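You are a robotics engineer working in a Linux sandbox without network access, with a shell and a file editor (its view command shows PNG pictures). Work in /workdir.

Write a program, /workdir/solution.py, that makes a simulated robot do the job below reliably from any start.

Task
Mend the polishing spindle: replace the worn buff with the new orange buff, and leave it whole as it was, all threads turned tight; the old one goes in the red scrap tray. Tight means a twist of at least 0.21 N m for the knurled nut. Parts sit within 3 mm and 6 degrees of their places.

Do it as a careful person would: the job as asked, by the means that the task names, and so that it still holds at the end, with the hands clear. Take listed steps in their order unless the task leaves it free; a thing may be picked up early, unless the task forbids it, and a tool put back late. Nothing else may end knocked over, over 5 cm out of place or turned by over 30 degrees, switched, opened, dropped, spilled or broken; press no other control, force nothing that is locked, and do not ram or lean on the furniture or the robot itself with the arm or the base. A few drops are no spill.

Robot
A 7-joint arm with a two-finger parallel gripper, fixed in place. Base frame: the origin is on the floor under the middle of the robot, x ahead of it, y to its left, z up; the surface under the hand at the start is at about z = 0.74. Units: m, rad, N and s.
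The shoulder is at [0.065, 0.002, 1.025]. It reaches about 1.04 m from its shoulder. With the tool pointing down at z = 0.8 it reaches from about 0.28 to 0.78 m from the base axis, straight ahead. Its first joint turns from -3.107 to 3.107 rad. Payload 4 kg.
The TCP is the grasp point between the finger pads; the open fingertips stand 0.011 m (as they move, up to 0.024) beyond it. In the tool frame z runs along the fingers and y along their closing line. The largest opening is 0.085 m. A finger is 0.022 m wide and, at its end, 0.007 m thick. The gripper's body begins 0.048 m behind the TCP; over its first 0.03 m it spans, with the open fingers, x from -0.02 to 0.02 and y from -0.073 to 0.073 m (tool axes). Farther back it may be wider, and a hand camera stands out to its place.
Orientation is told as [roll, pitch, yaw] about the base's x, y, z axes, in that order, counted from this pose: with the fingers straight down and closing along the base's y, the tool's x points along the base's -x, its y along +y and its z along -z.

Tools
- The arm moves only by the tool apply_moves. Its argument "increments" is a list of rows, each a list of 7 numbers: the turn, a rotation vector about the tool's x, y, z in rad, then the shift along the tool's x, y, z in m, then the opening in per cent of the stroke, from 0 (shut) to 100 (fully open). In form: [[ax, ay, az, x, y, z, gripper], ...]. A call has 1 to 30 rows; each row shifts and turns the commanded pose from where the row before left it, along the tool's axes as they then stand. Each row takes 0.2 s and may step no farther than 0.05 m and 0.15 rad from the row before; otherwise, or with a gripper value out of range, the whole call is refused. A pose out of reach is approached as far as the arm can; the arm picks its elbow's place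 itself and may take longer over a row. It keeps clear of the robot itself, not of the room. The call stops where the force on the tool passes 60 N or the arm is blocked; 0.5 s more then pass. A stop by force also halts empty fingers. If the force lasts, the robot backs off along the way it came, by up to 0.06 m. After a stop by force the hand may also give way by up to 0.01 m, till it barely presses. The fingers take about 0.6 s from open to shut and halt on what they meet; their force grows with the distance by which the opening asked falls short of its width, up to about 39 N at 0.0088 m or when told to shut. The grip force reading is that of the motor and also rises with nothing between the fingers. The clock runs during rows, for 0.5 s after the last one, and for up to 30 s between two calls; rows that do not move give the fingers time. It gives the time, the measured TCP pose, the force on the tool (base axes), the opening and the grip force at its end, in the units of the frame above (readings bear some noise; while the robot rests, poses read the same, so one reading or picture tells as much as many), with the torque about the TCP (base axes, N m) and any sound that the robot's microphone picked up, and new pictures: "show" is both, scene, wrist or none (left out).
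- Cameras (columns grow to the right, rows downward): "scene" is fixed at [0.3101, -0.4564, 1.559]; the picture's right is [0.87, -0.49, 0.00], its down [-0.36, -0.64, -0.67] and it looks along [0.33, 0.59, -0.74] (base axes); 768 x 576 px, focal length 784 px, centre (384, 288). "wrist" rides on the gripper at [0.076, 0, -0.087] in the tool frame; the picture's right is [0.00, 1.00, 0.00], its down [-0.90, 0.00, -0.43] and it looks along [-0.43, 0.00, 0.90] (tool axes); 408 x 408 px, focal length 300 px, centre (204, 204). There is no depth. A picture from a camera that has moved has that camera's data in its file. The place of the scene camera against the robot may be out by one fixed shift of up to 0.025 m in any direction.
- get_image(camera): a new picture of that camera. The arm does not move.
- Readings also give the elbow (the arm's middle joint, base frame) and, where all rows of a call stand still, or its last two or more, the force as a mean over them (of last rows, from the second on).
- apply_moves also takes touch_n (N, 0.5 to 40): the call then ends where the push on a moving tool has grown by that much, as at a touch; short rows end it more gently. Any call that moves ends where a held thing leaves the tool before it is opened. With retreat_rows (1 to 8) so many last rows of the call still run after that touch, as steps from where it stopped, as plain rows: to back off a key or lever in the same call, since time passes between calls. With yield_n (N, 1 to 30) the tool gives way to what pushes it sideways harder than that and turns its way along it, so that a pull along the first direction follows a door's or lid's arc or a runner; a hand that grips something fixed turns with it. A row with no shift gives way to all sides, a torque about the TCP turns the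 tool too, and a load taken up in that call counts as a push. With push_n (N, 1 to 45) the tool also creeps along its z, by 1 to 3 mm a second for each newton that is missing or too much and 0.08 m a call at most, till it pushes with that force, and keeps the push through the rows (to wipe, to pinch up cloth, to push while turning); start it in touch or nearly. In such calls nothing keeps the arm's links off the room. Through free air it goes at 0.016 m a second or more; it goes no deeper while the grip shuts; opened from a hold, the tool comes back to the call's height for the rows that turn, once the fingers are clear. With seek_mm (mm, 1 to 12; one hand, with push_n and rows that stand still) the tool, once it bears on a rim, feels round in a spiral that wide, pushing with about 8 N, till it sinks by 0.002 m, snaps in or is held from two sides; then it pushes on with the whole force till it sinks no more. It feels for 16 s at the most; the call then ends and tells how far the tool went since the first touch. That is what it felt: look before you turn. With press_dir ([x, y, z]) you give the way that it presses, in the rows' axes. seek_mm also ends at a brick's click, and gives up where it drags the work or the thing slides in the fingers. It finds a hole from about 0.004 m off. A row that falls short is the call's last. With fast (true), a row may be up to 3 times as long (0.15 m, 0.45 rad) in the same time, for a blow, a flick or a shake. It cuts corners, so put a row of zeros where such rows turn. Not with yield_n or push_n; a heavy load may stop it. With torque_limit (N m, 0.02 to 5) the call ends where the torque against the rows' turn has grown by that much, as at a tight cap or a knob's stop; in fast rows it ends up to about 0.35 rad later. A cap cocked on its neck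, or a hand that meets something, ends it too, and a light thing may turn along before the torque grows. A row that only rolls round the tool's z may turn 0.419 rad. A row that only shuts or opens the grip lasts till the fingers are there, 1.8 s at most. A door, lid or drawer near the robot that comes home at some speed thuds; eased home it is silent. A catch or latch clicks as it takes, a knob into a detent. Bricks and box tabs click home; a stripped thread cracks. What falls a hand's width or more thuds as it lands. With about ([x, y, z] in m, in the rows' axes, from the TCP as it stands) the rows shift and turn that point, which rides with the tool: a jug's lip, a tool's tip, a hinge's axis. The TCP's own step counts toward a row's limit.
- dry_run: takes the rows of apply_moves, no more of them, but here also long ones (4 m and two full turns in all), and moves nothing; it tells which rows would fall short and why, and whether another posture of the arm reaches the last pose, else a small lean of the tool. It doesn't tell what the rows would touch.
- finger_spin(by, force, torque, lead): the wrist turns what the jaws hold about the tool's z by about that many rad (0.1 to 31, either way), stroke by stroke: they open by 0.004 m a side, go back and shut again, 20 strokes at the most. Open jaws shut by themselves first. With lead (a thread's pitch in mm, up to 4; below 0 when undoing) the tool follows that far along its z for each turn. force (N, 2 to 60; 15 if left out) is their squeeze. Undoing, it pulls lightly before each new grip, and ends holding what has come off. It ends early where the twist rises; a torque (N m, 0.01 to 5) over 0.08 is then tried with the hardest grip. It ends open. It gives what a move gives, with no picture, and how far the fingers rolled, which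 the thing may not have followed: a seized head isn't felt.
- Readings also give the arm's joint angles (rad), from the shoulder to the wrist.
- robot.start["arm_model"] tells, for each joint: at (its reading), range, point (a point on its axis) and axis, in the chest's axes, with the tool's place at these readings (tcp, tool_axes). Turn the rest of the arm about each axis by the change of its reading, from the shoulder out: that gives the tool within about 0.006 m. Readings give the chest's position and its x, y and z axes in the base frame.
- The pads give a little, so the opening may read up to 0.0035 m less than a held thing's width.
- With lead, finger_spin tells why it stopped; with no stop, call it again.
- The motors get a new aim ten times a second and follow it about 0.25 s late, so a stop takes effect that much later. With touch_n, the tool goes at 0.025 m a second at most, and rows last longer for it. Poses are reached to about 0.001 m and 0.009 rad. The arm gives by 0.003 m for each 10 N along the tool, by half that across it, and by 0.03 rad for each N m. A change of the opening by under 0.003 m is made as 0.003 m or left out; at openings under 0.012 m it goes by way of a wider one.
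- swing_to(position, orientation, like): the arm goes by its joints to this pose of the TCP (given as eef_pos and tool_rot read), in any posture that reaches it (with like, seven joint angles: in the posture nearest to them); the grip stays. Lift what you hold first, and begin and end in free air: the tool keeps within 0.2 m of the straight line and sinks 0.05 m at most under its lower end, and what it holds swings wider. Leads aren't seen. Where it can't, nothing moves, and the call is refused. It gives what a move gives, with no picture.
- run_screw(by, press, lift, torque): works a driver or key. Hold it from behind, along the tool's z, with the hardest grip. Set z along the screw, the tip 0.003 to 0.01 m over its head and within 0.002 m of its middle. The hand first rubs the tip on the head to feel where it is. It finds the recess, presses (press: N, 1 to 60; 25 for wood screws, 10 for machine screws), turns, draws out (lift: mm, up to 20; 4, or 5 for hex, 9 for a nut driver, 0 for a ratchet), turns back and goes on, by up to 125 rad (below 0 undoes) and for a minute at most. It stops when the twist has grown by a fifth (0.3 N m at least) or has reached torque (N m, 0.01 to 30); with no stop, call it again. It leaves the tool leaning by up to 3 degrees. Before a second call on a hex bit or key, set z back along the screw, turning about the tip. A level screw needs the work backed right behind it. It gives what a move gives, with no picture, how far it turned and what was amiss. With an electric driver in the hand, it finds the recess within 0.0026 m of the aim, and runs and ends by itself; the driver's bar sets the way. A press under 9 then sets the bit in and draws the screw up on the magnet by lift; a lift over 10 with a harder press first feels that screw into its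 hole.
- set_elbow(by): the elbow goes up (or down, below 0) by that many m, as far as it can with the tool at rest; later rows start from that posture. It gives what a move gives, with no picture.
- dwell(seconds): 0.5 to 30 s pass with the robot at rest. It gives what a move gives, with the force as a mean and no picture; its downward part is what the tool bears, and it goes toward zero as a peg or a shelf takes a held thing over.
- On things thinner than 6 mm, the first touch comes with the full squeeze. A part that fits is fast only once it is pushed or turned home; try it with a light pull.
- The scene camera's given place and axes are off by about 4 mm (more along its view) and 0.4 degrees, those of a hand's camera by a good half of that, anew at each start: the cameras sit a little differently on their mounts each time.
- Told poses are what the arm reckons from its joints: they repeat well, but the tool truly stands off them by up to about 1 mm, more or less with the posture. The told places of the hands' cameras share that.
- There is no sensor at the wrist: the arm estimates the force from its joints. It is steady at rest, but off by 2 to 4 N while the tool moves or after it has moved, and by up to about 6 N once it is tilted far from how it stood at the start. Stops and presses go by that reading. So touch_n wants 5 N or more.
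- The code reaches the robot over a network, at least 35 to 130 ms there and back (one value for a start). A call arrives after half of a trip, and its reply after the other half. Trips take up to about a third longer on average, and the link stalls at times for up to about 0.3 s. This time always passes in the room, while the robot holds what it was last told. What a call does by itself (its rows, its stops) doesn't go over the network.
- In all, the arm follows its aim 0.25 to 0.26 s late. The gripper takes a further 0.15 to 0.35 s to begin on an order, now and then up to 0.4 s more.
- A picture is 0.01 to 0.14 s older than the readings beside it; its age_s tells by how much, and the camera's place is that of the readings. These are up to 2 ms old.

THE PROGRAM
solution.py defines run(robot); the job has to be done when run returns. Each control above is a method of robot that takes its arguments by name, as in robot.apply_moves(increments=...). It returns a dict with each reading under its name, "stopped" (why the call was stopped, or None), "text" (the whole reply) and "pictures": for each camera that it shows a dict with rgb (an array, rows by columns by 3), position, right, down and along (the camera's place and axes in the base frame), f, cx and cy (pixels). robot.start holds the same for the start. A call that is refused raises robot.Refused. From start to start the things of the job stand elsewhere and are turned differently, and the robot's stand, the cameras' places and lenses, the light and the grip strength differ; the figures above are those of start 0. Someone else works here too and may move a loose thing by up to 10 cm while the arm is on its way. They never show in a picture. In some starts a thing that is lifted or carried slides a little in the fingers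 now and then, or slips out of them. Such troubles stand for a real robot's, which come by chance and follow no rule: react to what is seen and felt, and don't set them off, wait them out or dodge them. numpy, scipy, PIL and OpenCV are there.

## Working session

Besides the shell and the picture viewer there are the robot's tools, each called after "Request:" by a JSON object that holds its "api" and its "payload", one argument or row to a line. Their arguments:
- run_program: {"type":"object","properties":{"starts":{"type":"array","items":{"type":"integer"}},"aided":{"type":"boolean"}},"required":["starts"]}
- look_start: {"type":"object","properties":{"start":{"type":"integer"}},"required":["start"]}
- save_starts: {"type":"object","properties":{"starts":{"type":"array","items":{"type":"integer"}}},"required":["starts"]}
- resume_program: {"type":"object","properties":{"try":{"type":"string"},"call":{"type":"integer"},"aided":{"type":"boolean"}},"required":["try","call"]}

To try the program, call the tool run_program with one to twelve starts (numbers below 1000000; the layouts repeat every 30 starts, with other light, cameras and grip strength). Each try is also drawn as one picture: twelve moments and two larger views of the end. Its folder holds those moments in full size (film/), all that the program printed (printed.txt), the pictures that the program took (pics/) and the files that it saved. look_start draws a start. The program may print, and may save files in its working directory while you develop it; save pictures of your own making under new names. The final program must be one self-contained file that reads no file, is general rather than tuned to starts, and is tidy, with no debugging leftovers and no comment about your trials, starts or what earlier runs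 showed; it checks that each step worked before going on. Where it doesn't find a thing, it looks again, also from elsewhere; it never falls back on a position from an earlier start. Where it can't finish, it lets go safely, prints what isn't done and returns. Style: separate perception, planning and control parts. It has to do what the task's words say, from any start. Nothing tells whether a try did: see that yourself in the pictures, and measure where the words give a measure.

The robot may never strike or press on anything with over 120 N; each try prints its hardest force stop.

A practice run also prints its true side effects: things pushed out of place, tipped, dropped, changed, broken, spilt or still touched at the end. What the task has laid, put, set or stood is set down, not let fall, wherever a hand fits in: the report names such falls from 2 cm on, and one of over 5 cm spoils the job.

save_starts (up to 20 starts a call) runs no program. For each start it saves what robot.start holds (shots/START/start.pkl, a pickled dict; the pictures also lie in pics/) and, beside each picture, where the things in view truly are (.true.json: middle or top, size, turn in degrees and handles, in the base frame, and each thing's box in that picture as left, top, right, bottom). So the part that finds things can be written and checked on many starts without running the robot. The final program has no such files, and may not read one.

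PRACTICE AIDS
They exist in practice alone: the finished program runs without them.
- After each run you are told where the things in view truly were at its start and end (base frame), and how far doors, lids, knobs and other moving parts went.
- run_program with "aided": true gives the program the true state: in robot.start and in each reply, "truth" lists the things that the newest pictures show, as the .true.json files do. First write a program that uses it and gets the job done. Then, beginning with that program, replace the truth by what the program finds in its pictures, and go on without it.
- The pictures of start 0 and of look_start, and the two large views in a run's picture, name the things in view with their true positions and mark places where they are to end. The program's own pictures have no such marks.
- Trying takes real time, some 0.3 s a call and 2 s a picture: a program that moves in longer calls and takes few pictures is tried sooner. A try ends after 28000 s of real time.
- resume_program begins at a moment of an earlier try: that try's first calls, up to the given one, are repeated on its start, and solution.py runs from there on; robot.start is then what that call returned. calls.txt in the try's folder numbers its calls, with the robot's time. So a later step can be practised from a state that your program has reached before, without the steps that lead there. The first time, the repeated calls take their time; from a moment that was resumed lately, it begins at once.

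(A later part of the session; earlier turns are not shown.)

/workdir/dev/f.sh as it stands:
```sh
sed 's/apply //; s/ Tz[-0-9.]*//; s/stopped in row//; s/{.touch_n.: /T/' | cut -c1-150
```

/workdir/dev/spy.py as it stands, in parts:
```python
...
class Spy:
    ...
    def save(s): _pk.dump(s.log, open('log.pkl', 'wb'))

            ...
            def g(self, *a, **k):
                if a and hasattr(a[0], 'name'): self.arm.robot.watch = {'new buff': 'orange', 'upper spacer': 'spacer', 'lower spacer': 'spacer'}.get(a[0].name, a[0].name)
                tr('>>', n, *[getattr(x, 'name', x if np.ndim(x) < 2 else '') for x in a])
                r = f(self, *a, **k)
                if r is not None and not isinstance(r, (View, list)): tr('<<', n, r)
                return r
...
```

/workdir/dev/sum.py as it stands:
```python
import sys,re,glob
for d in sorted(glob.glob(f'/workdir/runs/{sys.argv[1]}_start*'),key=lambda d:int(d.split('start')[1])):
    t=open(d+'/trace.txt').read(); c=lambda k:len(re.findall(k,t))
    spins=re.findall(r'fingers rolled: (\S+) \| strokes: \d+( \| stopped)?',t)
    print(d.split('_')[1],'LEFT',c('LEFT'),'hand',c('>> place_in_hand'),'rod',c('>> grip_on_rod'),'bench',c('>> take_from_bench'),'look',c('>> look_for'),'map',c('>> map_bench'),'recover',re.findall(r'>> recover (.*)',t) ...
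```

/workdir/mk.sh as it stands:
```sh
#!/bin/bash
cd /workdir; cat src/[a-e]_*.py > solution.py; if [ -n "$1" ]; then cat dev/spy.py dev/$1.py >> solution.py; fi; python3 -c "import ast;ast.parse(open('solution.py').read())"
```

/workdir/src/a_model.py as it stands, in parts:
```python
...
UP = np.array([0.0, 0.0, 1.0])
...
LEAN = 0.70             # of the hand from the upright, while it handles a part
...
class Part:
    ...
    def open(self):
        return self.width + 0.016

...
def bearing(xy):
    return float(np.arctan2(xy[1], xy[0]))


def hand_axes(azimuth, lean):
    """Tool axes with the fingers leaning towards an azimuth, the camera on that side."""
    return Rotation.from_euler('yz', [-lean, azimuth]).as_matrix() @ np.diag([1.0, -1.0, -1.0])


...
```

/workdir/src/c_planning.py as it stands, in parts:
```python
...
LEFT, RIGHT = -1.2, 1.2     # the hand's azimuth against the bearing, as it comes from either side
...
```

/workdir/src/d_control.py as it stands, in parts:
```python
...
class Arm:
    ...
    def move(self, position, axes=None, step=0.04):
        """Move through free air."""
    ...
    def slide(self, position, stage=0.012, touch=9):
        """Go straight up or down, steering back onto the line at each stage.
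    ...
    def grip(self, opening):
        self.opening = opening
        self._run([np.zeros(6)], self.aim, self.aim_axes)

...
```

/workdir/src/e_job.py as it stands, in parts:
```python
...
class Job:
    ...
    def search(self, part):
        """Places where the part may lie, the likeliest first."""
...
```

Request:
{"api": "run_program", "payload": {
  "starts": [10,12,13,17,19,20,21,22,23,24],
  "aided": true
}}

```text
start 10: the program ran to its end; ended at 952 s after 517 calls; force stops 0; side effects: none; picture: runs/029_start10/film.png
truly, at the start (base frame, m): new orange buff middle [0.727, -0.165, 0.748], turned 132.0 degrees; yellow buff middle [0.595, -0.04, 0.83], turned -90.0 degrees; white buff middle [0.595, -0.04, 0.86], turned -90.0 degrees; steel flange middle [0.595, -0.04, 0.874], turned -90.0 degrees; knurled nut middle [0.595, -0.04, 0.887], turned -90.0 degrees; red tip cap middle [0.595, -0.04, 0.905], turned -90.0 degrees; worn buff middle [0.595, -0.04, 0.8], turned -90.0 degrees; red scrap tray top [0.655, 0.18, 0.744], turned -90.0 degrees
truly, at the end (base frame, m): new orange buff middle [0.595, -0.04, 0.8], turned 144.0 degrees; yellow buff middle [0.595, -0.04, 0.83], turned -88.0 degrees; white buff middle [0.595, -0.04, 0.86], turned -89.0 degrees; steel flange middle [0.595, -0.04, 0.874], turned -90.0 degrees; knurled nut middle [0.595, -0.04, 0.887], turned 149.0 degrees; red tip cap middle [0.595, -0.04, 0.905], turned -90.0 degrees; worn buff middle [0.655, 0.183, 0.752], turned -68.0 degrees; red scrap tray top [0.655, 0.18, 0.744], turned -90.0 degrees; scrap tray middle [0.655, 0.18, 0.754], turned -90.0 degrees; orange bung middle [0.775, 0.585, 0.756], turned -90.0 degrees

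start 12: the program ran to its end; ended at 687 s after 433 calls; force stops 0; side effects: none; picture: runs/029_start12/film.png
truly, at the start (base frame, m): new orange buff middle [0.814, -0.141, 0.748], turned 36.0 degrees; yellow buff middle [0.695, -0.04, 0.83], turned -90.0 degrees; black spacer middle [0.695, -0.04, 0.845], turned -90.0 degrees; white buff middle [0.695, -0.04, 0.86], turned -90.0 degrees; steel flange middle [0.695, -0.04, 0.874], turned -90.0 degrees; knurled nut middle [0.695, -0.04, 0.887], turned -90.0 degrees; red tip cap middle [0.695, -0.04, 0.905], turned -90.0 degrees; worn buff middle [0.695, -0.04, 0.8], turned -90.0 degrees; red scrap tray top [0.755, 0.18, 0.744], turned -90.0 degrees
truly, at the end (base frame, m): new orange buff middle [0.695, -0.04, 0.8], turned 81.0 degrees; yellow buff middle [0.695, -0.04, 0.83], turned -84.0 degrees; black spacer middle [0.606, 0.164, 0.753], turned -145.0 degrees; white buff middle [0.542, 0.014, 0.748], turned -84.0 degrees; steel flange middle [0.541, 0.135, 0.746], turned -73.0 degrees; knurled nut middle [0.622, 0.143, 0.746], turned -120.0 degrees; red tip cap middle [0.589, 0.079, 0.749], turned -79.0 degrees; worn buff middle [0.75, 0.181, 0.752], turned -72.0 degrees; red scrap tray top [0.755, 0.18, 0.744], turned -90.0 degrees; leaflet middle [1.007, -0.138, 0.873], turned -92.0 degrees; red tape gun middle [0.669, -0.566, 0.769], turned 10.0 degrees
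Stopped: the arm does not reach [ 0.943 -0.278  0.964]. Not done: put on the upper spacer; put on the white buff; put on the steel flange; put on the knurled nut; tighten the nut; put on the tip cap; check that the worn buff is still in the tray

start 13: the program ran to its end; ended at 915 s after 477 calls; force stops 0; side effects: none; picture: runs/029_start13/film.png
truly, at the start (base frame, m): new orange buff middle [0.664, -0.228, 0.748], turned 122.0 degrees; yellow buff middle [0.695, 0.01, 0.83], turned -90.0 degrees; white buff middle [0.695, 0.01, 0.86], turned -90.0 degrees; steel flange middle [0.695, 0.01, 0.874], turned -90.0 degrees; knurled nut middle [0.695, 0.01, 0.887], turned -90.0 degrees; red tip cap middle [0.695, 0.01, 0.905], turned -90.0 degrees; worn buff middle [0.695, 0.01, 0.8], turned -90.0 degrees; red scrap tray top [0.755, 0.23, 0.744], turned -90.0 degrees
truly, at the end (base frame, m): new orange buff middle [0.695, 0.01, 0.8], turned 130.0 degrees; yellow buff middle [0.695, 0.01, 0.83], turned -85.0 degrees; white buff middle [0.695, 0.01, 0.86], turned -85.0 degrees; steel flange middle [0.695, 0.01, 0.874], turned -86.0 degrees; knurled nut middle [0.695, 0.01, 0.887], turned 144.0 degrees; red tip cap middle [0.695, 0.01, 0.905], turned -88.0 degrees; worn buff middle [0.755, 0.232, 0.752], turned -62.0 degrees; red scrap tray top [0.755, 0.23, 0.744], turned -90.0 degrees; scrap tray middle [0.755, 0.23, 0.754], turned -90.0 degrees

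start 17: the program ran to its end; ended at 961 s after 503 calls; force stops 0; side effects: none; picture: runs/029_start17/film.png
truly, at the start (base frame, m): new orange buff middle [0.522, -0.04, 0.748], turned 77.0 degrees; yellow buff middle [0.645, 0.06, 0.83], turned -90.0 degrees; white buff middle [0.645, 0.06, 0.86], turned -90.0 degrees; steel flange middle [0.645, 0.06, 0.874], turned -90.0 degrees; knurled nut middle [0.645, 0.06, 0.887], turned -90.0 degrees; red tip cap middle [0.645, 0.06, 0.905], turned -90.0 degrees; worn buff middle [0.645, 0.06, 0.8], turned -90.0 degrees; red scrap tray top [0.705, 0.28, 0.744], turned -90.0 degrees
truly, at the end (base frame, m): new orange buff middle [0.645, 0.06, 0.8], turned 109.0 degrees; yellow buff middle [0.645, 0.06, 0.83], turned -90.0 degrees; white buff middle [0.645, 0.06, 0.86], turned -88.0 degrees; steel flange middle [0.645, 0.06, 0.874], turned -88.0 degrees; knurled nut middle [0.645, 0.06, 0.887], turned 148.0 degrees; red tip cap middle [0.645, 0.06, 0.905], turned -86.0 degrees; worn buff middle [0.704, 0.281, 0.752], turned -73.0 degrees; red scrap tray top [0.705, 0.28, 0.744], turned -90.0 degrees; scrap tray middle [0.705, 0.28, 0.754], turned -90.0 degrees

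start 19: the program ran to its end; ended at 891 s after 485 calls; force stops 0; side effects: none; picture: runs/029_start19/film.png
truly, at the start (base frame, m): new orange buff middle [0.442, -0.07, 0.748], turned -79.0 degrees; yellow buff middle [0.595, 0.01, 0.83], turned -90.0 degrees; white buff middle [0.595, 0.01, 0.86], turned -90.0 degrees; steel flange middle [0.595, 0.01, 0.874], turned -90.0 degrees; knurled nut middle [0.595, 0.01, 0.887], turned -90.0 degrees; red tip cap middle [0.595, 0.01, 0.905], turned -90.0 degrees; worn buff middle [0.595, 0.01, 0.8], turned -90.0 degrees; red scrap tray top [0.655, 0.23, 0.744], turned -90.0 degrees
truly, at the end (base frame, m): new orange buff middle [0.595, 0.01, 0.8], turned -75.0 degrees; yellow buff middle [0.595, 0.01, 0.83], turned -89.0 degrees; black spacer middle [0.595, 0.01, 0.845], turned -85.0 degrees; white buff middle [0.595, 0.01, 0.86], turned -90.0 degrees; steel flange middle [0.595, 0.01, 0.874], turned -85.0 degrees; knurled nut middle [0.595, 0.01, 0.887], turned 150.0 degrees; red tip cap middle [0.595, 0.01, 0.905], turned -82.0 degrees; worn buff middle [0.649, 0.238, 0.752], turned -64.0 degrees; red scrap tray top [0.655, 0.23, 0.744], turned -90.0 degrees; scrap tray middle [0.655, 0.23, 0.754], turned -90.0 degrees

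start 20: the program ran to its end; ended at 1056 s after 619 calls; force stops 0; side effects: none; picture: runs/029_start20/film.png
truly, at the start (base frame, m): new orange buff middle [0.614, -0.085, 0.748], turned -40.0 degrees; yellow buff middle [0.545, 0.06, 0.83], turned -90.0 degrees; white buff middle [0.545, 0.06, 0.86], turned -90.0 degrees; steel flange middle [0.545, 0.06, 0.874], turned -90.0 degrees; knurled nut middle [0.545, 0.06, 0.887], turned -90.0 degrees; red tip cap middle [0.545, 0.06, 0.905], turned -90.0 degrees; worn buff middle [0.545, 0.06, 0.8], turned -90.0 degrees; red scrap tray top [0.605, 0.28, 0.744], turned -90.0 degrees
truly, at the end (base frame, m): new orange buff middle [0.545, 0.06, 0.8], turned -29.0 degrees; yellow buff middle [0.545, 0.06, 0.83], turned -86.0 degrees; white buff middle [0.545, 0.06, 0.86], turned -90.0 degrees; steel flange middle [0.545, 0.06, 0.874], turned -85.0 degrees; knurled nut middle [0.545, 0.06, 0.887], turned 139.0 degrees; red tip cap middle [0.545, 0.06, 0.905], turned -89.0 degrees; worn buff middle [0.591, 0.281, 0.752], turned -71.0 degrees; red scrap tray top [0.603, 0.279, 0.744], turned -90.0 degrees; scrap tray middle [0.603, 0.279, 0.754], turned -90.0 degrees

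start 21: the program ran to its end; ended at 324 s after 180 calls; force stops 0; side effects: none; picture: runs/029_start21/film.png
truly, at the start (base frame, m): new orange buff middle [0.616, -0.179, 0.748], turned -46.0 degrees; yellow buff middle [0.545, -0.04, 0.83], turned -90.0 degrees; white buff middle [0.545, -0.04, 0.86], turned -90.0 degrees; steel flange middle [0.545, -0.04, 0.874], turned -90.0 degrees; knurled nut middle [0.545, -0.04, 0.887], turned -90.0 degrees; red tip cap middle [0.545, -0.04, 0.905], turned -90.0 degrees; worn buff middle [0.545, -0.04, 0.8], turned -90.0 degrees; red scrap tray top [0.605, 0.18, 0.744], turned -90.0 degrees; red tape gun middle [0.519, -0.566, 0.769], turned 10.0 degrees
truly, at the end (base frame, m): new orange buff middle [0.616, -0.179, 0.748], turned -46.0 degrees; yellow buff middle [0.545, -0.04, 0.83], turned -89.0 degrees; steel flange middle [0.398, 0.03, 0.746], turned -81.0 degrees; knurled nut middle [0.478, 0.151, 0.746], turned -124.0 degrees; red scrap tray top [0.605, 0.18, 0.744], turned -90.0 degrees; scrap tray middle [0.605, 0.18, 0.754], turned -90.0 degrees; leaflet middle [0.866, -0.088, 0.873], turned -89.0 degrees
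Stopped: the yellow buff is not on the spindle. Not done: take off the yellow buff; take off the lower spacer; take off the worn buff; put the worn buff in the tray; put on the new buff; put on the lower spacer; put on the yellow buff; put on the upper spacer; put on the white buff; put on the steel flange; put on the knurled nut; tighten the nut; put on the tip cap; check that the worn buff is still in the tray

start 22: the program ran to its end; ended at 999 s after 536 calls; force stops 0; side effects: none; picture: runs/029_start22/film.png
truly, at the start (base frame, m): new orange buff middle [0.607, -0.166, 0.748], turned -160.0 degrees; yellow buff middle [0.645, 0.01, 0.83], turned -90.0 degrees; white buff middle [0.645, 0.01, 0.86], turned -90.0 degrees; steel flange middle [0.645, 0.01, 0.874], turned -90.0 degrees; knurled nut middle [0.645, 0.01, 0.887], turned -90.0 degrees; red tip cap middle [0.645, 0.01, 0.905], turned -90.0 degrees; worn buff middle [0.645, 0.01, 0.8], turned -90.0 degrees; red scrap tray top [0.705, 0.23, 0.744], turned -90.0 degrees
truly, at the end (base frame, m): new orange buff middle [0.645, 0.01, 0.8], turned -155.0 degrees; yellow buff middle [0.645, 0.01, 0.83], turned -83.0 degrees; white buff middle [0.645, 0.01, 0.86], turned -83.0 degrees; steel flange middle [0.645, 0.009, 0.874], turned -87.0 degrees; knurled nut middle [0.645, 0.01, 0.887], turned 140.0 degrees; red tip cap middle [0.645, 0.01, 0.905], turned -87.0 degrees; worn buff middle [0.702, 0.232, 0.752], turned -72.0 degrees; red scrap tray top [0.705, 0.23, 0.744], turned -90.0 degrees; scrap tray middle [0.705, 0.23, 0.754], turned -90.0 degrees

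start 23: the program ran to its end; ended at 1038 s after 562 calls; force stops 0; side effects: none; picture: runs/029_start23/film.png
truly, at the start (base frame, m): new orange buff middle [0.726, -0.173, 0.748], turned 148.0 degrees; yellow buff middle [0.645, -0.04, 0.83], turned -90.0 degrees; white buff middle [0.645, -0.04, 0.86], turned -90.0 degrees; steel flange middle [0.645, -0.04, 0.874], turned -90.0 degrees; knurled nut middle [0.645, -0.04, 0.887], turned -90.0 degrees; red tip cap middle [0.645, -0.04, 0.905], turned -90.0 degrees; worn buff middle [0.645, -0.04, 0.8], turned -90.0 degrees; red scrap tray top [0.705, 0.18, 0.744], turned -90.0 degrees
truly, at the end (base frame, m): new orange buff middle [0.645, -0.04, 0.8], turned 160.0 degrees; yellow buff middle [0.645, -0.04, 0.83], turned -87.0 degrees; white buff middle [0.645, -0.04, 0.86], turned -88.0 degrees; steel flange middle [0.645, -0.04, 0.874], turned -88.0 degrees; knurled nut middle [0.645, -0.04, 0.887], turned 130.0 degrees; red tip cap middle [0.645, -0.04, 0.905], turned -87.0 degrees; worn buff middle [0.698, 0.182, 0.752], turned -70.0 degrees; red scrap tray top [0.704, 0.18, 0.744], turned -90.0 degrees; scrap tray middle [0.704, 0.18, 0.754], turned -90.0 degrees

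start 24: the program ran to its end; ended at 917 s after 482 calls; force stops 0; side effects: none; picture: runs/029_start24/film.png
truly, at the start (base frame, m): new orange buff middle [0.421, -0.174, 0.748], turned -121.0 degrees; yellow buff middle [0.545, 0.01, 0.83], turned -90.0 degrees; white buff middle [0.545, 0.01, 0.86], turned -90.0 degrees; steel flange middle [0.545, 0.01, 0.874], turned -90.0 degrees; knurled nut middle [0.545, 0.01, 0.887], turned -90.0 degrees; red tip cap middle [0.545, 0.01, 0.905], turned -90.0 degrees; worn buff middle [0.545, 0.01, 0.8], turned -90.0 degrees; red scrap tray top [0.605, 0.23, 0.744], turned -90.0 degrees
truly, at the end (base frame, m): new orange buff middle [0.545, 0.01, 0.8], turned -97.0 degrees; yellow buff middle [0.545, 0.01, 0.83], turned -90.0 degrees; white buff middle [0.545, 0.01, 0.86], turned -89.0 degrees; steel flange middle [0.545, 0.01, 0.874], turned -90.0 degrees; knurled nut middle [0.545, 0.01, 0.887], turned 139.0 degrees; red tip cap middle [0.545, 0.01, 0.905], turned -88.0 degrees; worn buff middle [0.605, 0.232, 0.752], turned -70.0 degrees; red scrap tray top [0.605, 0.23, 0.744], turned -90.0 degrees; scrap tray middle [0.605, 0.23, 0.754], turned -90.0 degrees
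```

```bash
cd /workdir && python3 dev/sum.py 029; tail -22 runs/029_start21/trace.txt | sh dev/f.sh; grep -n ">> put_on upper" runs/029_start12/trace.txt; awk '/>> put_on upper/{f=1} f' runs/029_start12/trace.txt | sh dev/f.sh | head -70
```

```text
start10 LEFT 2 hand 12 rod 8 bench 9 look 9 map 1 recover ['new buff'] tray 3 ['pop', 'snap'] spin 16.1 12.6 10.1! 1.0! 
start12 LEFT 3 hand 6 rod 9 bench 6 look 7 map 3 recover ['yellow buff', 'upper spacer'] tray 2 ['pop', 'thud'] spin  OOROOROOR
start13 LEFT 5 hand 11 rod 7 bench 8 look 8 map 0 recover [] tray 3 ['pop', 'snap'] spin 15.7 15.5 7.8! 0.0! 
start17 LEFT 1 hand 11 rod 8 bench 9 look 9 map 1 recover ['upper spacer'] tray 3 ['pop', 'thud', 'snap'] spin 15.9 12.4 10.8! 0.0! 
start19 LEFT 0 hand 11 rod 7 bench 8 look 8 map 0 recover [] tray 3 ['pop', 'snap'] spin 16.1 15.5 7.1! 0.0! 
start20 LEFT 10 hand 13 rod 11 bench 9 look 10 map 2 recover ['white buff', 'white buff', 'white buff', 'white buff'] tray 3 ['pop', 'snap'] spin 16.2 12.6 10.3! 0.0! 
start21 LEFT 1 hand 0 rod 5 bench 0 look 0 map 0 recover [] tray 0 ['pop'] spin  
start22 LEFT 3 hand 12 rod 8 bench 9 look 10 map 2 recover ['yellow buff'] tray 3 ['pop', 'thud', 'snap'] spin 15.9 12.4 10.8! 0.4! 
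start23 LEFT 5 hand 11 rod 9 bench 10 look 11 map 3 recover ['yellow buff', 'yellow buff'] tray 3 ['pop', 'snap'] spin 15.9 12.4 10.8! 0.0! 
start24 LEFT 0 hand 11 rod 7 bench 8 look 9 map 1 recover [] tray 3 ['pop', 'snap'] spin 16.2 15.7 7.2! 0.0! 
#164 t298 n1  p[0.4245, 0.211, 0.768] F[3.2, 3.2, -2.0] g42.3/0.0 
#165 t301 n11  p[0.4252, 0.2114, 0.9651] F[3.0, 2.9, -1.7] g42.3/0.0 
>> take_off yellow buff
>> grip_on_rod yellow buff 0.822
#166 t303 n7  p[0.5443, -0.0366, 0.9634] F[0.7, 2.5, -1.5] g68.3/0.2 yellow[0.545, -0.04, 0.83] t0
>> feel_rod
#167 t304 n3  p[0.5446, -0.0331, 0.9061] F[2.8, 3.2, 0.8] g68.3/0.0 yellow[0.545, -0.04, 0.83] t0
#168 t306 n1  p[0.5434, -0.0336, 0.906] F[0.7, 1.9, 0.2] g9.1/35.8 yellow[0.545, -0.04, 0.83] t0
#169 t307 n1  p[0.5448, -0.0319, 0.9064] F[2.4, 3.0, 0.0] g68.3/0.0 yellow[0.545, -0.04, 0.83] t0
#170 t308 n1  p[0.5417, -0.0333, 0.906] F[2.4, 2.1, 0.0] g68.3/0.1 yellow[0.545, -0.04, 0.83] t0
#171 t310 n1  p[0.5428, -0.033, 0.9058] F[4.6, 1.8, -1.4] g9.1/36.1 yellow[0.545, -0.04, 0.83] t0
#172 t312 n1  p[0.5425, -0.0331, 0.9056] F[2.2, 1.7, -1.6] g67.9/0.0 yellow[0.545, -0.04, 0.83] t0
#173 t315 n13 T9} p[0.5418, -0.0344, 0.8576] F[1.6, 2.7, -1.4] g67.9/0.1 yellow[0.545, -0.04, 0.83] t0
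#174 t316 n2 T9} p[0.5428, -0.0353, 0.8513] F[2.8, 2.2, -1.0] g67.9/0.0 yellow[0.545, -0.04, 0.83] t0
#175 t317 n2 T9} p[0.5431, -0.0354, 0.8452] F[3.5, 1.0, 0.4] g67.9/0.0 yellow[0.545, -0.04, 0.83] t0
#176 t318 n2 T9} p[0.544, -0.0354, 0.84] F[2.6, 1.8, 0.1] g67.9/0.0 yellow[0.545, -0.04, 0.83] t0
#177 t320 n1  p[0.5437, -0.0352, 0.8403] F[0.2, 3.3, 3.7] g43.0/17.6 yellow[0.545, -0.04, 0.83] t0
#178 t321 n1  p[0.5437, -0.0357, 0.8401] F[1.4, 1.9, -0.6] g67.9/0.1 yellow[0.545, -0.04, 0.83] t0
<< grip_on_rod False
>> clear_hands
#179 t322 n1  p[0.5437, -0.0357, 0.84] F[1.3, 1.8, -0.7] g84.7/0.0 yellow[0.545, -0.04, 0.83] t0
#180 t324 n5  p[0.5428, -0.0361, 1.0143] F[1.9, 2.8, -0.2] g84.7/0.1 yellow[0.545, -0.04, 0.83] t0
491:>> put_on upper spacer
>> put_on upper spacer
>> take_from_bench upper spacer
#386 t608 n7  p[0.5772, 0.2115, 0.9641] F[0.3, -1.3, -0.1] g42.3/0.1 
#387 t610 n4  p[0.5772, 0.2118, 0.8277] F[-0.1, -1.3, 0.8] g42.3/0.1 
>> look_for upper spacer [0.582 0.206] 0.74
   fit r13.0 z0.754 at [0.583  0.2064] moved [1.  0.4] r12.80 s0.86
<< look_for [0.583  0.2064]
#389 t611 n1  p[0.5791, 0.2117, 0.7921] F[0.0, -1.3, 0.3] g42.3/0.0 black [0.582, 0.207, 0.747] t0
   fit r13.0 z0.754 at [0.5827 0.206 ] moved [-0.3 -0.4] r12.74 s0.76
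#391 t612 n1  p[0.5784, 0.2114, 0.7873] F[-0.5, -0.4, -0.4] g42.3/0.1 black [0.582, 0.207, 0.747] t0
#392 t613 n3 T7} p[0.5784, 0.2111, 0.7771] F[-0.1, -0.4, -0.4] g42.3/0.0 black [0.582, 0.207, 0.747] t0
#393 t614 n3 T7} p[0.5784, 0.211, 0.7673] F[1.5, -0.9, -0.4] g42.3/0.0 black [0.582, 0.207, 0.747] t0
#394 t616 n1  p[0.5783, 0.211, 0.7671] F[1.5, -0.9, -0.4] g25.2/34.2 black [0.582, 0.206, 0.747] t0
#395 t616 n2  p[0.5784, 0.2099, 0.797] F[1.3, -1.6, 0.3] g25.2/33.9 black [0.581, 0.205, 0.777] t0
<< take_from_bench -1.2
>> thread_on upper spacer -1.2 0.838
#396 t618 n7  p[0.5777, 0.2108, 0.964] F[-0.1, -0.6, -0.5] g25.2/33.5 black [0.581, 0.206, 0.944] t0
#397 t619 n11  p[0.6096, 0.1437, 0.9636] F[-0.1, -0.4, -0.2] g0.0/24.3 heard: thud |  4: LEFT | black [0.606, 0.164, 0.753] t90
>> recover upper spacer
#398 t620 n1  p[0.6103, 0.1435, 0.9635] F[-0.3, 0.1, -0.5] g0.0/24.3 black [0.606, 0.164, 0.753] t90
>> let_go upper spacer
#399 t621 n1  p[0.6102, 0.1435, 0.9634] F[-0.3, -0.2, -0.5] g42.3/0.0 black [0.606, 0.164, 0.753] t90
#400 t622 n1  p[0.6102, 0.1435, 0.9646] F[-0.1, 0.2, -1.0] g42.3/0.0 black [0.606, 0.164, 0.753] t90
<< recover False
>> grip_on_rod upper spacer 0.838
#401 t624 n5  p[0.6935, -0.0349, 0.9634] F[0.3, -0.3, 0.9] g42.3/0.0 black [0.606, 0.164, 0.753] t90
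#402 t629 n21 T9} p[0.693, -0.0337, 0.8825] F[-0.2, -0.8, 2.8] g42.3/0.2 black [0.606, 0.164, 0.753] t90
#403 t630 n2 T9} p[0.6932, -0.0337, 0.8763] F[0.5, -0.8, 1.5] g42.3/0.1 black [0.606, 0.164, 0.753] t90
#404 t631 n2 T9} p[0.6931, -0.0337, 0.8706] F[0.6, -1.3, 1.7] g42.3/0.1 black [0.606, 0.164, 0.753] t90
#405 t632 n2 T9} p[0.6937, -0.0342, 0.8657] F[-0.1, -2.1, 1.4] g42.3/0.1 black [0.606, 0.164, 0.753] t90
#406 t633 n1  p[0.6939, -0.0345, 0.8656] F[1.0, -1.9, 1.6] g10.0/33.3 black [0.606, 0.164, 0.753] t90
#407 t634 n1  p[0.6939, -0.0345, 0.8656] F[0.0, -2.0, 1.7] g41.7/0.1 black [0.606, 0.164, 0.753] t90
<< grip_on_rod False
>> take_from_bench upper spacer
>> map_bench (0.5, 1.16, 0.55)
#408 t637 n6  p[0.6936, -0.0342, 1.0427] F[0.3, -0.4, 1.4] g85.2/0.2 black [0.606, 0.164, 0.753] t90
#409 t641 swing n0  p[0.4606, 0.1952, 1.1593] F[0.8, -1.8, -0.4] g85.2/0.1 black [0.606, 0.164, 0.753] t90
#411 t644 swing n0  p[0.5005, -0.0006, 1.1595] F[0.5, -1.4, -1.2] g85.2/0.1 black [0.606, 0.164, 0.753] t90
#413 t646 swing n0  p[0.4604, -0.1952, 1.1593] F[0.2, -1.2, -0.4] g85.2/0.1 black [0.606, 0.164, 0.753] t90
>> take_posture
#415 t650 swing n0  p[0.6003, -0.001, 1.0808] F[1.9, -1.3, -0.2] g85.2/0.1 
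#416 t652 n8  p[0.6029, 0.1719, 0.9631] F[0.9, -0.9, 1.0] g41.7/0.1 
#417 t655 n4  p[0.6038, 0.1718, 0.8273] F[1.1, -2.1, 0.1] g41.7/0.0 
>> look_for upper spacer [0.608 0.166] 0.74
   fit r13.0 z0.754 at [0.6065 0.1649] moved [-3.5  0.9] r13.05 s0.40
#419 t656 n4  p[0.6036, 0.1719, 0.9645] F[1.7, -1.6, 0.2] g41.7/0.1 black [0.606, 0.164, 0.753] t90
#420 t660 n14  p[0.9188, -0.2766, 0.9638] F[0.9, -1.8, -0.3] g41.7/0.0 black [0.606, 0.164, 0.753] t90
#421 t662 n4  p[0.9183, -0.2765, 0.8254] F[0.9, -2.0, -1.3] g41.7/0.1 black [0.606, 0.164, 0.753] t90
>> look_for upper spacer [ 0.926 -0.278] 0.74
>> map_bench (0.6, 1.08, 0.6)
#423 t665 n8  p[0.9164, -0.2754, 1.0162] F[0.6, -2.3, 0.3] g85.2/0.1 out of reach, approached as far as the arm can: row 8 (row 8: joint 4 at its end 
#424 t670 swing n0  p[0.5526, 0.2338, 1.0796] F[0.8, -3.7, 0.9] g85.2/0.0 
#426 t672 swing n0  p[0.6, -0.0004, 1.0795] F[1.1, -1.3, -0.5] g85.2/0.2 black [0.606, 0.164, 0.753] t90
#428 t676 swing n0  p[0.5529, -0.2332, 1.0799] F[0.3, -1.8, 0.1] g85.2/0.0 black [0.606, 0.164, 0.753] t90
>> take_posture
#430 t679 swing n0  p[0.6001, -0.0006, 1.0803] F[0.8, -2.1, 0.3] g85.2/0.1 
#431 t684 n12  p[0.9276, -0.265, 0.9666] F[-1.0, -1.9, -1.0] g42.3/0.1 out of reach, approached as far as the arm can: row 12 (row 12: joint 4 at its 
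>> clear_hands
#432 t685 n1  p[0.9276, -0.265, 0.9672] F[0.4, -1.8, -0.9] g84.8/0.0 
#433 t687 n2  p[0.9209, -0.2605, 1.0025] F[0.7, -3.2, -2.0] g84.8/0.1 out of reach, approached as far as the arm can: row 2 (row 2: joint 4 at its end
```

```bash
cd /workdir && awk '/>> take_off white/{f=1} />> take_off upper/{f=0} f' runs/029_start20/trace.txt | sh dev/f.sh | head -100
```

```text
>> take_off white buff
>> grip_on_rod white buff 0.852
#120 t226 n6  p[0.5417, 0.0641, 0.9649] F[0.9, -0.3, -0.6] g68.8/0.1 white [0.545, 0.06, 0.86] t0
>> feel_rod
#121 t228 n3  p[0.543, 0.0664, 0.9053] F[0.7, -0.4, 0.0] g68.8/0.1 white [0.545, 0.06, 0.86] t0
#122 t229 n1  p[0.5418, 0.0658, 0.9055] F[-1.7, -0.5, 1.1] g9.6/38.3 white [0.545, 0.06, 0.86] t0
#123 t231 n1  p[0.5429, 0.0655, 0.9057] F[1.3, -1.5, -0.3] g67.9/0.0 white [0.545, 0.06, 0.86] t0
#124 t232 n1  p[0.5401, 0.0648, 0.906] F[1.7, -0.4, -0.2] g67.9/0.1 white [0.545, 0.06, 0.86] t0
#125 t233 n1  p[0.5419, 0.0658, 0.9059] F[4.2, 0.1, -0.4] g9.6/39.0 white [0.545, 0.06, 0.86] t0
#126 t235 n1  p[0.5401, 0.0646, 0.9055] F[0.6, -0.7, 0.3] g67.6/0.0 white [0.545, 0.06, 0.86] t0
#127 t237 n5 T9} p[0.5409, 0.064, 0.8875] F[-0.1, -0.6, 0.3] g67.6/0.1 white [0.545, 0.06, 0.86] t0
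#128 t238 n2 T9} p[0.542, 0.0641, 0.8811] F[1.1, -0.6, 0.7] g67.6/0.0 white [0.545, 0.06, 0.86] t0
#129 t238 n2 T9} p[0.5431, 0.0638, 0.8752] F[0.4, -0.6, 1.3] g67.6/0.2 white [0.545, 0.06, 0.86] t0
#130 t240 n2 T9} p[0.5425, 0.0638, 0.8697] F[0.9, -0.4, 0.7] g67.6/0.0 white [0.545, 0.06, 0.86] t0
#131 t241 n1  p[0.5424, 0.0645, 0.8703] F[0.8, -0.5, 0.3] g49.3/5.0  1: LEFT | white [0.545, 0.06, 0.86] t0
<< grip_on_rod True
>> lift_off_rod white buff
#132 t242 n4 T20} p[0.5428, 0.0636, 0.8827] F[1.0, -0.8, -1.7] g48.7/2.0  4: LEFT | white [0.545, 0.06, 0.864] t0
#133 t245 n4 T20} p[0.5426, 0.0637, 0.8944] F[0.1, -0.7, -1.7] g48.0/0.0 white [0.545, 0.06, 0.86] t0
#134 t246 n4 T20} p[0.5433, 0.0636, 0.9064] F[0.4, 0.1, -1.1] g48.0/0.0 white [0.545, 0.06, 0.86] t0
#135 t248 n4 T20} p[0.5431, 0.0638, 0.9182] F[0.6, -0.4, -0.7] g48.0/0.0 white [0.545, 0.06, 0.86] t0
#136 t249 n4 T20} p[0.5427, 0.0637, 0.93] F[0.7, -1.0, -0.5] g48.0/0.0 white [0.545, 0.06, 0.86] t0
#137 t250 n2 T20} p[0.5428, 0.0637, 0.9347] F[1.3, -0.7, -0.7] g48.0/0.1 white [0.545, 0.06, 0.86] t0
#138 t251 n2  p[0.5421, 0.0639, 0.9644] F[1.4, -0.4, -0.7] g48.0/0.1 white [0.545, 0.06, 0.86] t0
>> recover white buff
#139 t252 n1  p[0.5422, 0.0638, 0.9643] F[1.4, -0.5, -0.6] g44.0/0.1 white [0.545, 0.06, 0.86] t0
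>> let_go white buff
#140 t253 n1  p[0.5422, 0.0638, 0.9643] F[1.5, -0.5, -0.7] g67.9/0.1 white [0.545, 0.06, 0.86] t0
#141 t254 n1  p[0.5421, 0.0638, 0.9643] F[1.5, -0.5, -0.7] g67.9/0.0 white [0.545, 0.06, 0.86] t0
<< recover False
>> grip_on_rod white buff 0.852
#142 t255 n1  p[0.5439, 0.0641, 0.963] F[0.5, -0.2, -0.1] g67.9/0.1 white [0.545, 0.06, 0.86] t0
>> feel_rod
#143 t256 n3  p[0.5432, 0.0669, 0.9054] F[0.9, 0.1, 0.4] g67.9/0.0 white [0.545, 0.06, 0.86] t0
#144 t257 n1  p[0.5418, 0.066, 0.9053] F[-1.9, -0.3, 2.1] g9.6/38.7 white [0.545, 0.06, 0.86] t0
#145 t259 n1  p[0.5432, 0.067, 0.9055] F[1.1, -1.0, -0.1] g68.5/0.0 white [0.545, 0.06, 0.86] t0
#146 t260 n1  p[0.5403, 0.0651, 0.9058] F[1.5, 0.1, -0.8] g68.5/0.2 white [0.545, 0.06, 0.86] t0
#147 t261 n1  p[0.5416, 0.0658, 0.9058] F[4.3, 0.5, 0.1] g9.6/39.1 white [0.545, 0.06, 0.86] t0
#148 t263 n1  p[0.5403, 0.0652, 0.9055] F[0.9, -0.8, -0.7] g67.9/0.1 white [0.545, 0.06, 0.86] t0
#149 t264 n5 T9} p[0.5417, 0.0646, 0.8877] F[0.3, -0.7, 0.9] g67.9/0.0 white [0.545, 0.06, 0.86] t0
#150 t266 n2 T9} p[0.5424, 0.0641, 0.8815] F[0.5, -1.2, 0.7] g67.9/0.0 white [0.545, 0.06, 0.86] t0
#151 t266 n2 T9} p[0.543, 0.064, 0.8758] F[0.2, -0.3, 0.5] g67.9/0.0 white [0.545, 0.06, 0.86] t0
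#152 t267 n2 T9} p[0.5428, 0.0637, 0.8693] F[2.1, -0.5, 0.6] g67.9/0.0 white [0.545, 0.06, 0.86] t0
#153 t269 n1  p[0.5428, 0.0642, 0.8695] F[2.2, -0.3, 0.9] g46.8/4.4 white [0.545, 0.06, 0.86] t0
<< grip_on_rod True
>> lift_off_rod white buff
#154 t270 n4 T20} p[0.543, 0.0632, 0.8787] F[-0.3, 0.0, -3.4] g46.8/4.5  4: LEFT | white [0.545, 0.06, 0.863] t0
#155 t272 n4 T20} p[0.5433, 0.0628, 0.8881] F[1.7, -1.0, -10.9] g46.5/4.3 white [0.545, 0.06, 0.866] t0
#156 t273 n4 T20} p[0.5426, 0.0643, 0.9036] F[0.8, -0.2, 0.4] g45.3/0.0 white [0.545, 0.06, 0.86] t0
#157 t275 n4 T20} p[0.5423, 0.0639, 0.9146] F[0.8, -0.4, -0.2] g48.4/0.1 white [0.545, 0.06, 0.86] t0
#158 t276 n4 T20} p[0.5428, 0.0646, 0.9267] F[1.0, -0.6, -0.9] g48.4/0.0 white [0.545, 0.06, 0.86] t0
#159 t277 n2 T20} p[0.5427, 0.0636, 0.9346] F[1.3, 0.2, -1.7] g48.4/0.0 white [0.545, 0.06, 0.86] t0
#160 t278 n2  p[0.5427, 0.0637, 0.9645] F[0.6, -0.7, -0.1] g48.4/0.1 white [0.545, 0.06, 0.86] t0
>> recover white buff
#161 t279 n1  p[0.5426, 0.0642, 0.9642] F[0.3, -1.3, -0.3] g43.1/0.1 white [0.545, 0.06, 0.86] t0
>> let_go white buff
#162 t280 n1  p[0.5426, 0.0642, 0.9642] F[0.4, -1.3, -0.3] g68.5/0.1 white [0.545, 0.06, 0.86] t0
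#163 t281 n1  p[0.5426, 0.0642, 0.9642] F[0.4, -1.3, -0.3] g68.5/0.0 white [0.545, 0.06, 0.86] t0
<< recover False
>> grip_on_rod white buff 0.852
#164 t282 n1  p[0.5426, 0.0642, 0.9641] F[0.4, -1.3, -0.3] g68.5/0.1 white [0.545, 0.06, 0.86] t0
>> feel_rod
#165 t283 n3  p[0.5427, 0.0671, 0.9045] F[1.3, -0.8, 0.3] g68.5/0.0 white [0.545, 0.06, 0.86] t0
#166 t285 n1  p[0.5417, 0.0664, 0.9052] F[-0.3, -0.6, 0.2] g9.6/38.7 white [0.545, 0.06, 0.86] t0
#167 t286 n1  p[0.5422, 0.0671, 0.9054] F[1.0, -0.1, -0.5] g67.9/0.0 white [0.545, 0.06, 0.86] t0
#168 t287 n1  p[0.5403, 0.0653, 0.9066] F[0.4, -0.3, -0.5] g67.9/0.0 white [0.545, 0.06, 0.86] t0
#169 t289 n1  p[0.5416, 0.0662, 0.9058] F[2.7, 0.5, 0.7] g9.6/38.8 white [0.545, 0.06, 0.86] t0
#170 t290 n1  p[0.5397, 0.0651, 0.906] F[1.0, -0.6, 0.2] g67.9/0.0 white [0.545, 0.06, 0.86] t0
#171 t292 n5 T9} p[0.5409, 0.0647, 0.887] F[1.6, -0.4, 1.2] g67.9/0.1 white [0.545, 0.06, 0.86] t0
#172 t293 n2 T9} p[0.5417, 0.0639, 0.8814] F[0.9, -0.9, 1.0] g67.9/0.0 white [0.545, 0.06, 0.86] t0
#173 t294 n2 T9} p[0.5435, 0.0642, 0.8755] F[0.8, -0.2, 0.1] g67.9/0.1 white [0.545, 0.06, 0.86] t0
#174 t295 n2 T9} p[0.5426, 0.0635, 0.8691] F[0.2, -1.0, 1.4] g67.9/0.0 white [0.545, 0.06, 0.86] t0
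#175 t296 n1  p[0.5427, 0.0644, 0.8699] F[-0.8, 0.2, 3.0] g44.3/22.4 white [0.545, 0.06, 0.86] t0
<< grip_on_rod True
>> lift_off_rod white buff
#176 t297 n4 T20} p[0.543, 0.0636, 0.8764] F[0.1, -1.5, -1.1] g48.4/10.6  3: LEFT | white [0.545, 0.06, 0.863] t0
#177 t298 n4 T20} p[0.5432, 0.0635, 0.8873] F[0.7, -0.9, -1.6] g49.3/2.1  4: LEFT | white [0.545, 0.06, 0.864] t0
#178 t299 n4 T20} p[0.5429, 0.0636, 0.8989] F[0.3, -1.1, -0.5] g47.1/0.0  4: LEFT | white [0.545, 0.06, 0.86] t0
#179 t301 n4 T20} p[0.5431, 0.064, 0.9112] F[0.8, -0.9, -2.0] g47.7/0.1 white [0.545, 0.06, 0.86] t0
#180 t302 n4 T20} p[0.543, 0.0634, 0.9226] F[0.7, -0.6, -0.8] g47.7/0.0 white [0.545, 0.06, 0.86] t0
#181 t303 n3 T20} p[0.5429, 0.0639, 0.9344] F[-0.3, -2.1, -1.3] g47.7/0.0 white [0.545, 0.06, 0.86] t0
#182 t304 n2  p[0.5427, 0.0644, 0.9643] F[0.1, 0.1, -0.7] g47.7/0.1 white [0.545, 0.06, 0.86] t0
>> recover white buff
#183 t305 n1  p[0.5427, 0.0643, 0.9641] F[0.2, 0.0, -0.7] g43.7/0.0 white [0.545, 0.06, 0.86] t0
>> let_go white buff
#184 t306 n1  p[0.5427, 0.0643, 0.9641] F[0.2, 0.1, -0.7] g68.5/0.0 white [0.545, 0.06, 0.86] t0
#185 t307 n1  p[0.5427, 0.0643, 0.9641] F[0.3, 0.1, -0.6] g68.5/0.1 white [0.545, 0.06, 0.86] t0
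<< recover False
>> grip_on_rod white buff 0.852
#186 t308 n1  p[0.5427, 0.0643, 0.9641] F[0.3, 0.1, -0.7] g68.5/0.2 white [0.545, 0.06, 0.86] t0
>> feel_rod
#187 t309 n3  p[0.5437, 0.0665, 0.905] F[0.5, 0.2, -0.2] g68.5/0.1 white [0.545, 0.06, 0.86] t0
#188 t311 n1  p[0.542, 0.0658, 0.9053] F[-2.3, -0.3, 2.0] g9.6/38.8 white [0.545, 0.06, 0.86] t0
#189 t312 n1  p[0.5434, 0.0667, 0.9057] F[1.3, 0.5, -0.4] g68.8/0.0 white [0.545, 0.06, 0.86] t0
#190 t313 n1  p[0.5408, 0.0651, 0.9056] F[1.7, 0.3, -1.1] g68.8/0.0 white [0.545, 0.06, 0.86] t0
#191 t315 n1  p[0.5419, 0.0655, 0.9052] F[3.8, -0.2, 0.0] g9.6/38.9 white [0.545, 0.06, 0.86] t0
#192 t316 n1  p[0.5404, 0.0658, 0.9055] F[0.3, -0.1, 0.5] g68.5/0.0 white [0.545, 0.06, 0.86] t0
#193 t318 n5 T9} p[0.5417, 0.064, 0.8872] F[0.5, 0.4, 0.9] g68.5/0.0 white [0.545, 0.06, 0.86] t0
#194 t319 n2 T9} p[0.542, 0.0644, 0.8813] F[0.0, -1.5, 1.0] g68.5/0.0 white [0.545, 0.06, 0.86] t0
#195 t320 n2 T9} p[0.5427, 0.0639, 0.8756] F[0.9, 0.3, 0.8] g68.5/0.1 white [0.545, 0.06, 0.86] t0
```

```bash
cd /workdir && cat > dev/lifts.py <<'EOF'
import re,glob,sys
for d in sorted(sum([glob.glob(f'/workdir/runs/{r}_start*') for r in sys.argv[1:]],[])):
    L=open(d+'/trace.txt').read().split('\n')
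    for i,l in enumerate(L):
        if l.startswith('>> lift_off_rod') and 'buff' in l:
            rows=[L[i-2]]
            for m in L[i+1:]:
                if not m.startswith('#'): break
                rows.append(m)
            def p(m):
                z=float(re.search(r'p\[\S+, \S+, (\S+)\]',m)[1]); g=re.search(r' g(\S+)',m)[1]; b=re.findall(r'\[\S+, \S+, (\S+)\] t\d',m)
                return z,g,float(b[-1]) if b else float('nan'),'L'*('LEFT' in m)
            P=[p(m) for m in rows]
            print(d.split('/')[-1][:3],d.split('start')[1].rjust(2),l[16:19],' '.join('%s%s(%.0f)'%(g,k,1e3*((z-P[0][0])-(b-P[0][2]))) for z,g,b,k in P[:4]),'end %.0f'%(1e3*((P[-1][0]-P[0][0])-(P[-1][2]-P[0][2]))))
EOF
python3 dev/lifts.py 028 029
```

```text
028 10 whi 47.3/2.9(0) 47.3/2.3L(1) 47.3/2.5(1) 47.3/3.0(1) end 2
028 10 yel 47.6/2.1(0) 47.6/2.6(-0) 47.6/2.1(1) 47.6/2.7(2) end 2
028 10 wor 48.4/2.1(0) 48.4/1.8(0) 48.4/1.6(0) 48.1/1.1(1) end 1
028 11 whi 48.4/2.0(0) 48.0/2.1(0) 48.4/2.2(-0) 48.4/1.9(-1) end 0
028 11 yel 48.0/1.3(0) 48.0/1.6(1) 48.0/1.4(0) 48.4/1.2(0) end 1
028 11 wor 48.4/2.1(0) 48.4/2.1L(0) 48.4/1.2(0) 48.4/1.7(-0) end -0
028 12 whi 47.6/2.7(0) 47.9/2.7(0) 47.9/2.5(-0) 47.9/2.5(-0) end 0
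028 12 yel 47.6/2.4(0) 47.6/2.6(0) 47.6/2.4(0) 47.6/2.5(-0) end -0
028 12 wor 47.9/2.5(0) 47.9/2.5(-0) 47.9/2.4(-0) 47.6/2.1(1) end 0
028 13 whi 44.1/19.8(0) 48.6/1.7L(1) 52.8/2.9(17) 48.3/3.4(17) end 17
028 13 yel 47.5/3.5(0) 47.5/2.6L(4) 47.1/2.8(4) 47.5/3.3(5) end 5
028 13 wor 48.6/2.0L(0) 48.6/2.3(-0) 48.6/2.0(1) 48.6/2.1(1) end 1
028 14 whi 48.8/2.8(0) 48.8/3.0(-0) 48.8/2.7(-1) 48.8/2.3(-0) end 0
028 14 yel 48.8/3.1(0) 48.8/2.6(0) 48.8/2.9(0) 48.8/2.4(-0) end -0
028 14 wor 48.8/2.6(0) 48.8/1.8(1) 48.8/2.5L(0) 48.8/3.1(0) end 1
028 15 whi 48.0/1.5(0) 48.5/2.2(0) 48.5/2.1(-0) 48.5/2.2(0) end -0
028 15 yel 46.5/18.2(0) 49.5/0.9L(6) 48.5/1.6(17) 48.5/1.6(18) end 17
028 15 wor 48.5/2.0(0) 48.0/1.8(0) 48.0/2.0(0) 48.0/1.5(1) end 1
028 16 whi 48.4/3.0(0) 48.4/2.3(0) 48.4/2.5(1) 48.4/3.6(1) end 1
028 16 yel 48.4/2.5(0) 48.4/1.5L(0) 48.8/2.6(0) 48.8/2.9(0) end 1
028 16 wor 48.0/4.1(0) 48.0/3.6(-0) 48.0/3.7(-0) 48.0/3.2(-0) end 1
028 17 whi 48.9/2.8(0) 48.9/2.1(0) 48.9/2.4(-0) 48.9/2.6(1) end 0
028 17 yel 48.9/2.9(0) 48.9/2.4(-0) 48.9/3.2(-1) 48.3/1.7(0) end 0
028 17 wor 48.9/2.4(0) 48.9/2.7(0) 48.9/2.2(1) 48.9/1.9(0) end 0
028 18 whi 46.8/4.4(0) 46.8/2.8(1) 46.8/2.9(0) 46.8/3.1(0) end 1
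028 18 yel 48.3/1.5(0) 48.3/1.7(0) 48.3/1.5(-0) 48.3/2.2(-0) end 1
028 18 wor 48.0/1.5(0) 48.3/1.7(-0) 48.3/1.7(-0) 48.3/1.6(-0) end 1
028  5 whi 48.3/1.5(0) 48.3/2.2(0) 48.0/1.0L(-0) 48.0/1.4(0) end -0
028  5 yel 48.3/1.7(0) 48.3/2.2(0) 48.3/1.2(0) 48.3/2.1(0) end -1
028  5 wor 45.6/24.1(0) 48.3/1.5L(4) 48.3/1.6(4) 48.3/2.4(3) end 3
029 10 whi 47.3/3.4(0) 47.3/2.6(-1) 47.3/2.5(0) 47.3/2.8(0) end -0
029 10 yel 47.6/2.8(0) 47.6/2.0(-0) 47.6/2.3(0) 47.6/2.2(-0) end 0
029 10 wor 48.4/2.3(0) 48.4/1.3(-0) 48.4/1.8(0) 48.4/1.0(0) end 0
029 12 whi 47.6/2.6(0) 47.6/2.2(0) 47.6/2.9(-0) 47.6/2.5(0) end -0
029 12 yel 47.9/2.8(0) 47.9/2.3(-1) 47.9/2.6(-0) 47.9/2.2(-0) end -0
029 12 wor 47.9/3.5(0) 47.6/2.5(0) 47.6/2.6(0) 47.6/2.6(-0) end -0
029 13 whi 48.6/1.3L(0) 47.9/4.2(13) 47.9/3.3(13) 47.9/2.9(14) end 13
029 13 yel 47.5/3.7(0) 47.5/2.7(-0) 47.5/2.7(1) 47.5/2.5(1) end 3
029 13 wor 47.9/3.7(0) 47.9/2.9(0) 47.9/2.9(-0) 47.5/3.1(0) end 1
029 17 whi 48.9/2.7(0) 48.3/2.2(-0) 48.3/2.1(-0) 48.9/2.6(-0) end 0
029 17 yel 48.3/3.3(0) 48.3/2.9(-0) 48.3/2.4(0) 48.3/1.8(1) end 1
029 17 wor 48.9/2.5(0) 48.9/2.1(-0) 48.9/2.5(-0) 48.9/2.0(-0) end -0
029 19 whi 47.6/4.2(0) 47.1/2.5(-0) 47.1/3.2(-0) 47.6/3.9(0) end 0
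029 19 yel 48.1/2.7(0) 48.1/2.9(-0) 48.1/2.7(-0) 48.1/2.5(0) end 0
029 19 wor 48.3/2.8(0) 48.1/2.2(11) 48.3/1.7(11) 48.3/1.6(12) end 11
029 20 whi 49.3/5.0L(0) 48.7/2.0L(8) 48.0/0.0(24) 48.0/0.0(36) end 94
029 20 whi 46.8/4.4(0) 46.8/4.5L(6) 46.5/4.3(13) 45.3/0.0(34) end 95
029 20 whi 44.3/22.4(0) 48.4/10.6L(3) 49.3/2.1L(13) 47.1/0.0L(29) end 94
029 20 whi 48.4/3.2(0) 48.4/2.9(0) 48.4/2.7(0) 48.4/3.3(0) end 0
029 20 yel 48.4/2.9(0) 48.0/2.4(1) 48.4/3.0(1) 48.4/3.3(1) end 1
029 20 wor 48.4/2.9(0) 48.4/2.7(-0) 48.4/2.5(0) 48.4/3.5(-0) end 0
029 21 whi 48.3/1.7(0) 47.9/2.0L(8) 47.9/2.2(7) 47.9/1.9(7) end 8
029 22 whi 48.5/3.1(0) 48.5/2.3(-0) 48.5/2.9(-1) 48.5/2.3(-0) end -1
029 22 yel 48.5/1.9(0) 48.8/2.5(-0) 48.8/1.8(0) 48.8/2.9(1) end 1
029 22 wor 48.5/2.6(0) 48.5/3.0(-0) 48.5/3.3(0) 48.5/2.1(-1) end 0
029 23 whi 48.5/2.0(0) 48.5/2.0(0) 48.5/1.8(0) 48.5/2.1(0) end 0
029 23 yel 45.1/25.7(0) 48.5/2.0L(1) 48.0/1.7(1) 48.0/1.6(1) end 1
029 23 wor 48.5/2.2(0) 48.5/2.0(-1) 48.5/1.8(0) 48.5/1.7(-1) end 0
029 24 whi 48.3/2.3(0) 48.3/2.6(0) 48.3/2.4(0) 48.3/2.4(-0) end -0
029 24 yel 48.3/2.9(0) 48.0/2.1(-0) 48.3/2.6(0) 48.3/2.7(0) end 0
029 24 wor 48.3/2.6(0) 48.3/2.9(0) 48.3/2.1(0) 48.3/2.2(1) end 1
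```

```bash
cd /workdir && cat > dev/t5.py <<'EOF'
def run(robot):
    spy = Spy(robot); j = Job(spy); arm = j.arm
    P = np.array([0.5427, 0.0639, 0.8697]); axes = hand_axes(bearing([0.545, 0.06]) + LEFT, LEAN)
    arm.opening = 0.068
    def st(): return '%.1f/%.0f%s' % (arm.gap * 1e3, arm.reading['finger_force'], 'L' * bool(arm.reading['stopped']))
    def rows(gs):
        arm.reading = spy.apply_moves(increments=[[0] * 6 + [100 * g / 85] for g in gs], show='none'); arm.opening = gs[-1] / 1e3
        return st()
    for name, seq in (('direct', [[47.6]]), ('two', [[55], [47.6]]), ('ramp', [[60, 56, 53, 50.6, 47.6]])):
        for k in range(9):
            arm.grip(0.068); arm.move(P + 0.012 * UP, axes); arm.slide(P, 0.006)
            out = [rows(s) for s in seq] + [rows([47.6]) for _ in range(3)]
            print(name, *out)
    spy.save()
EOF
./mk.sh t5
```

```text
(no output)
```

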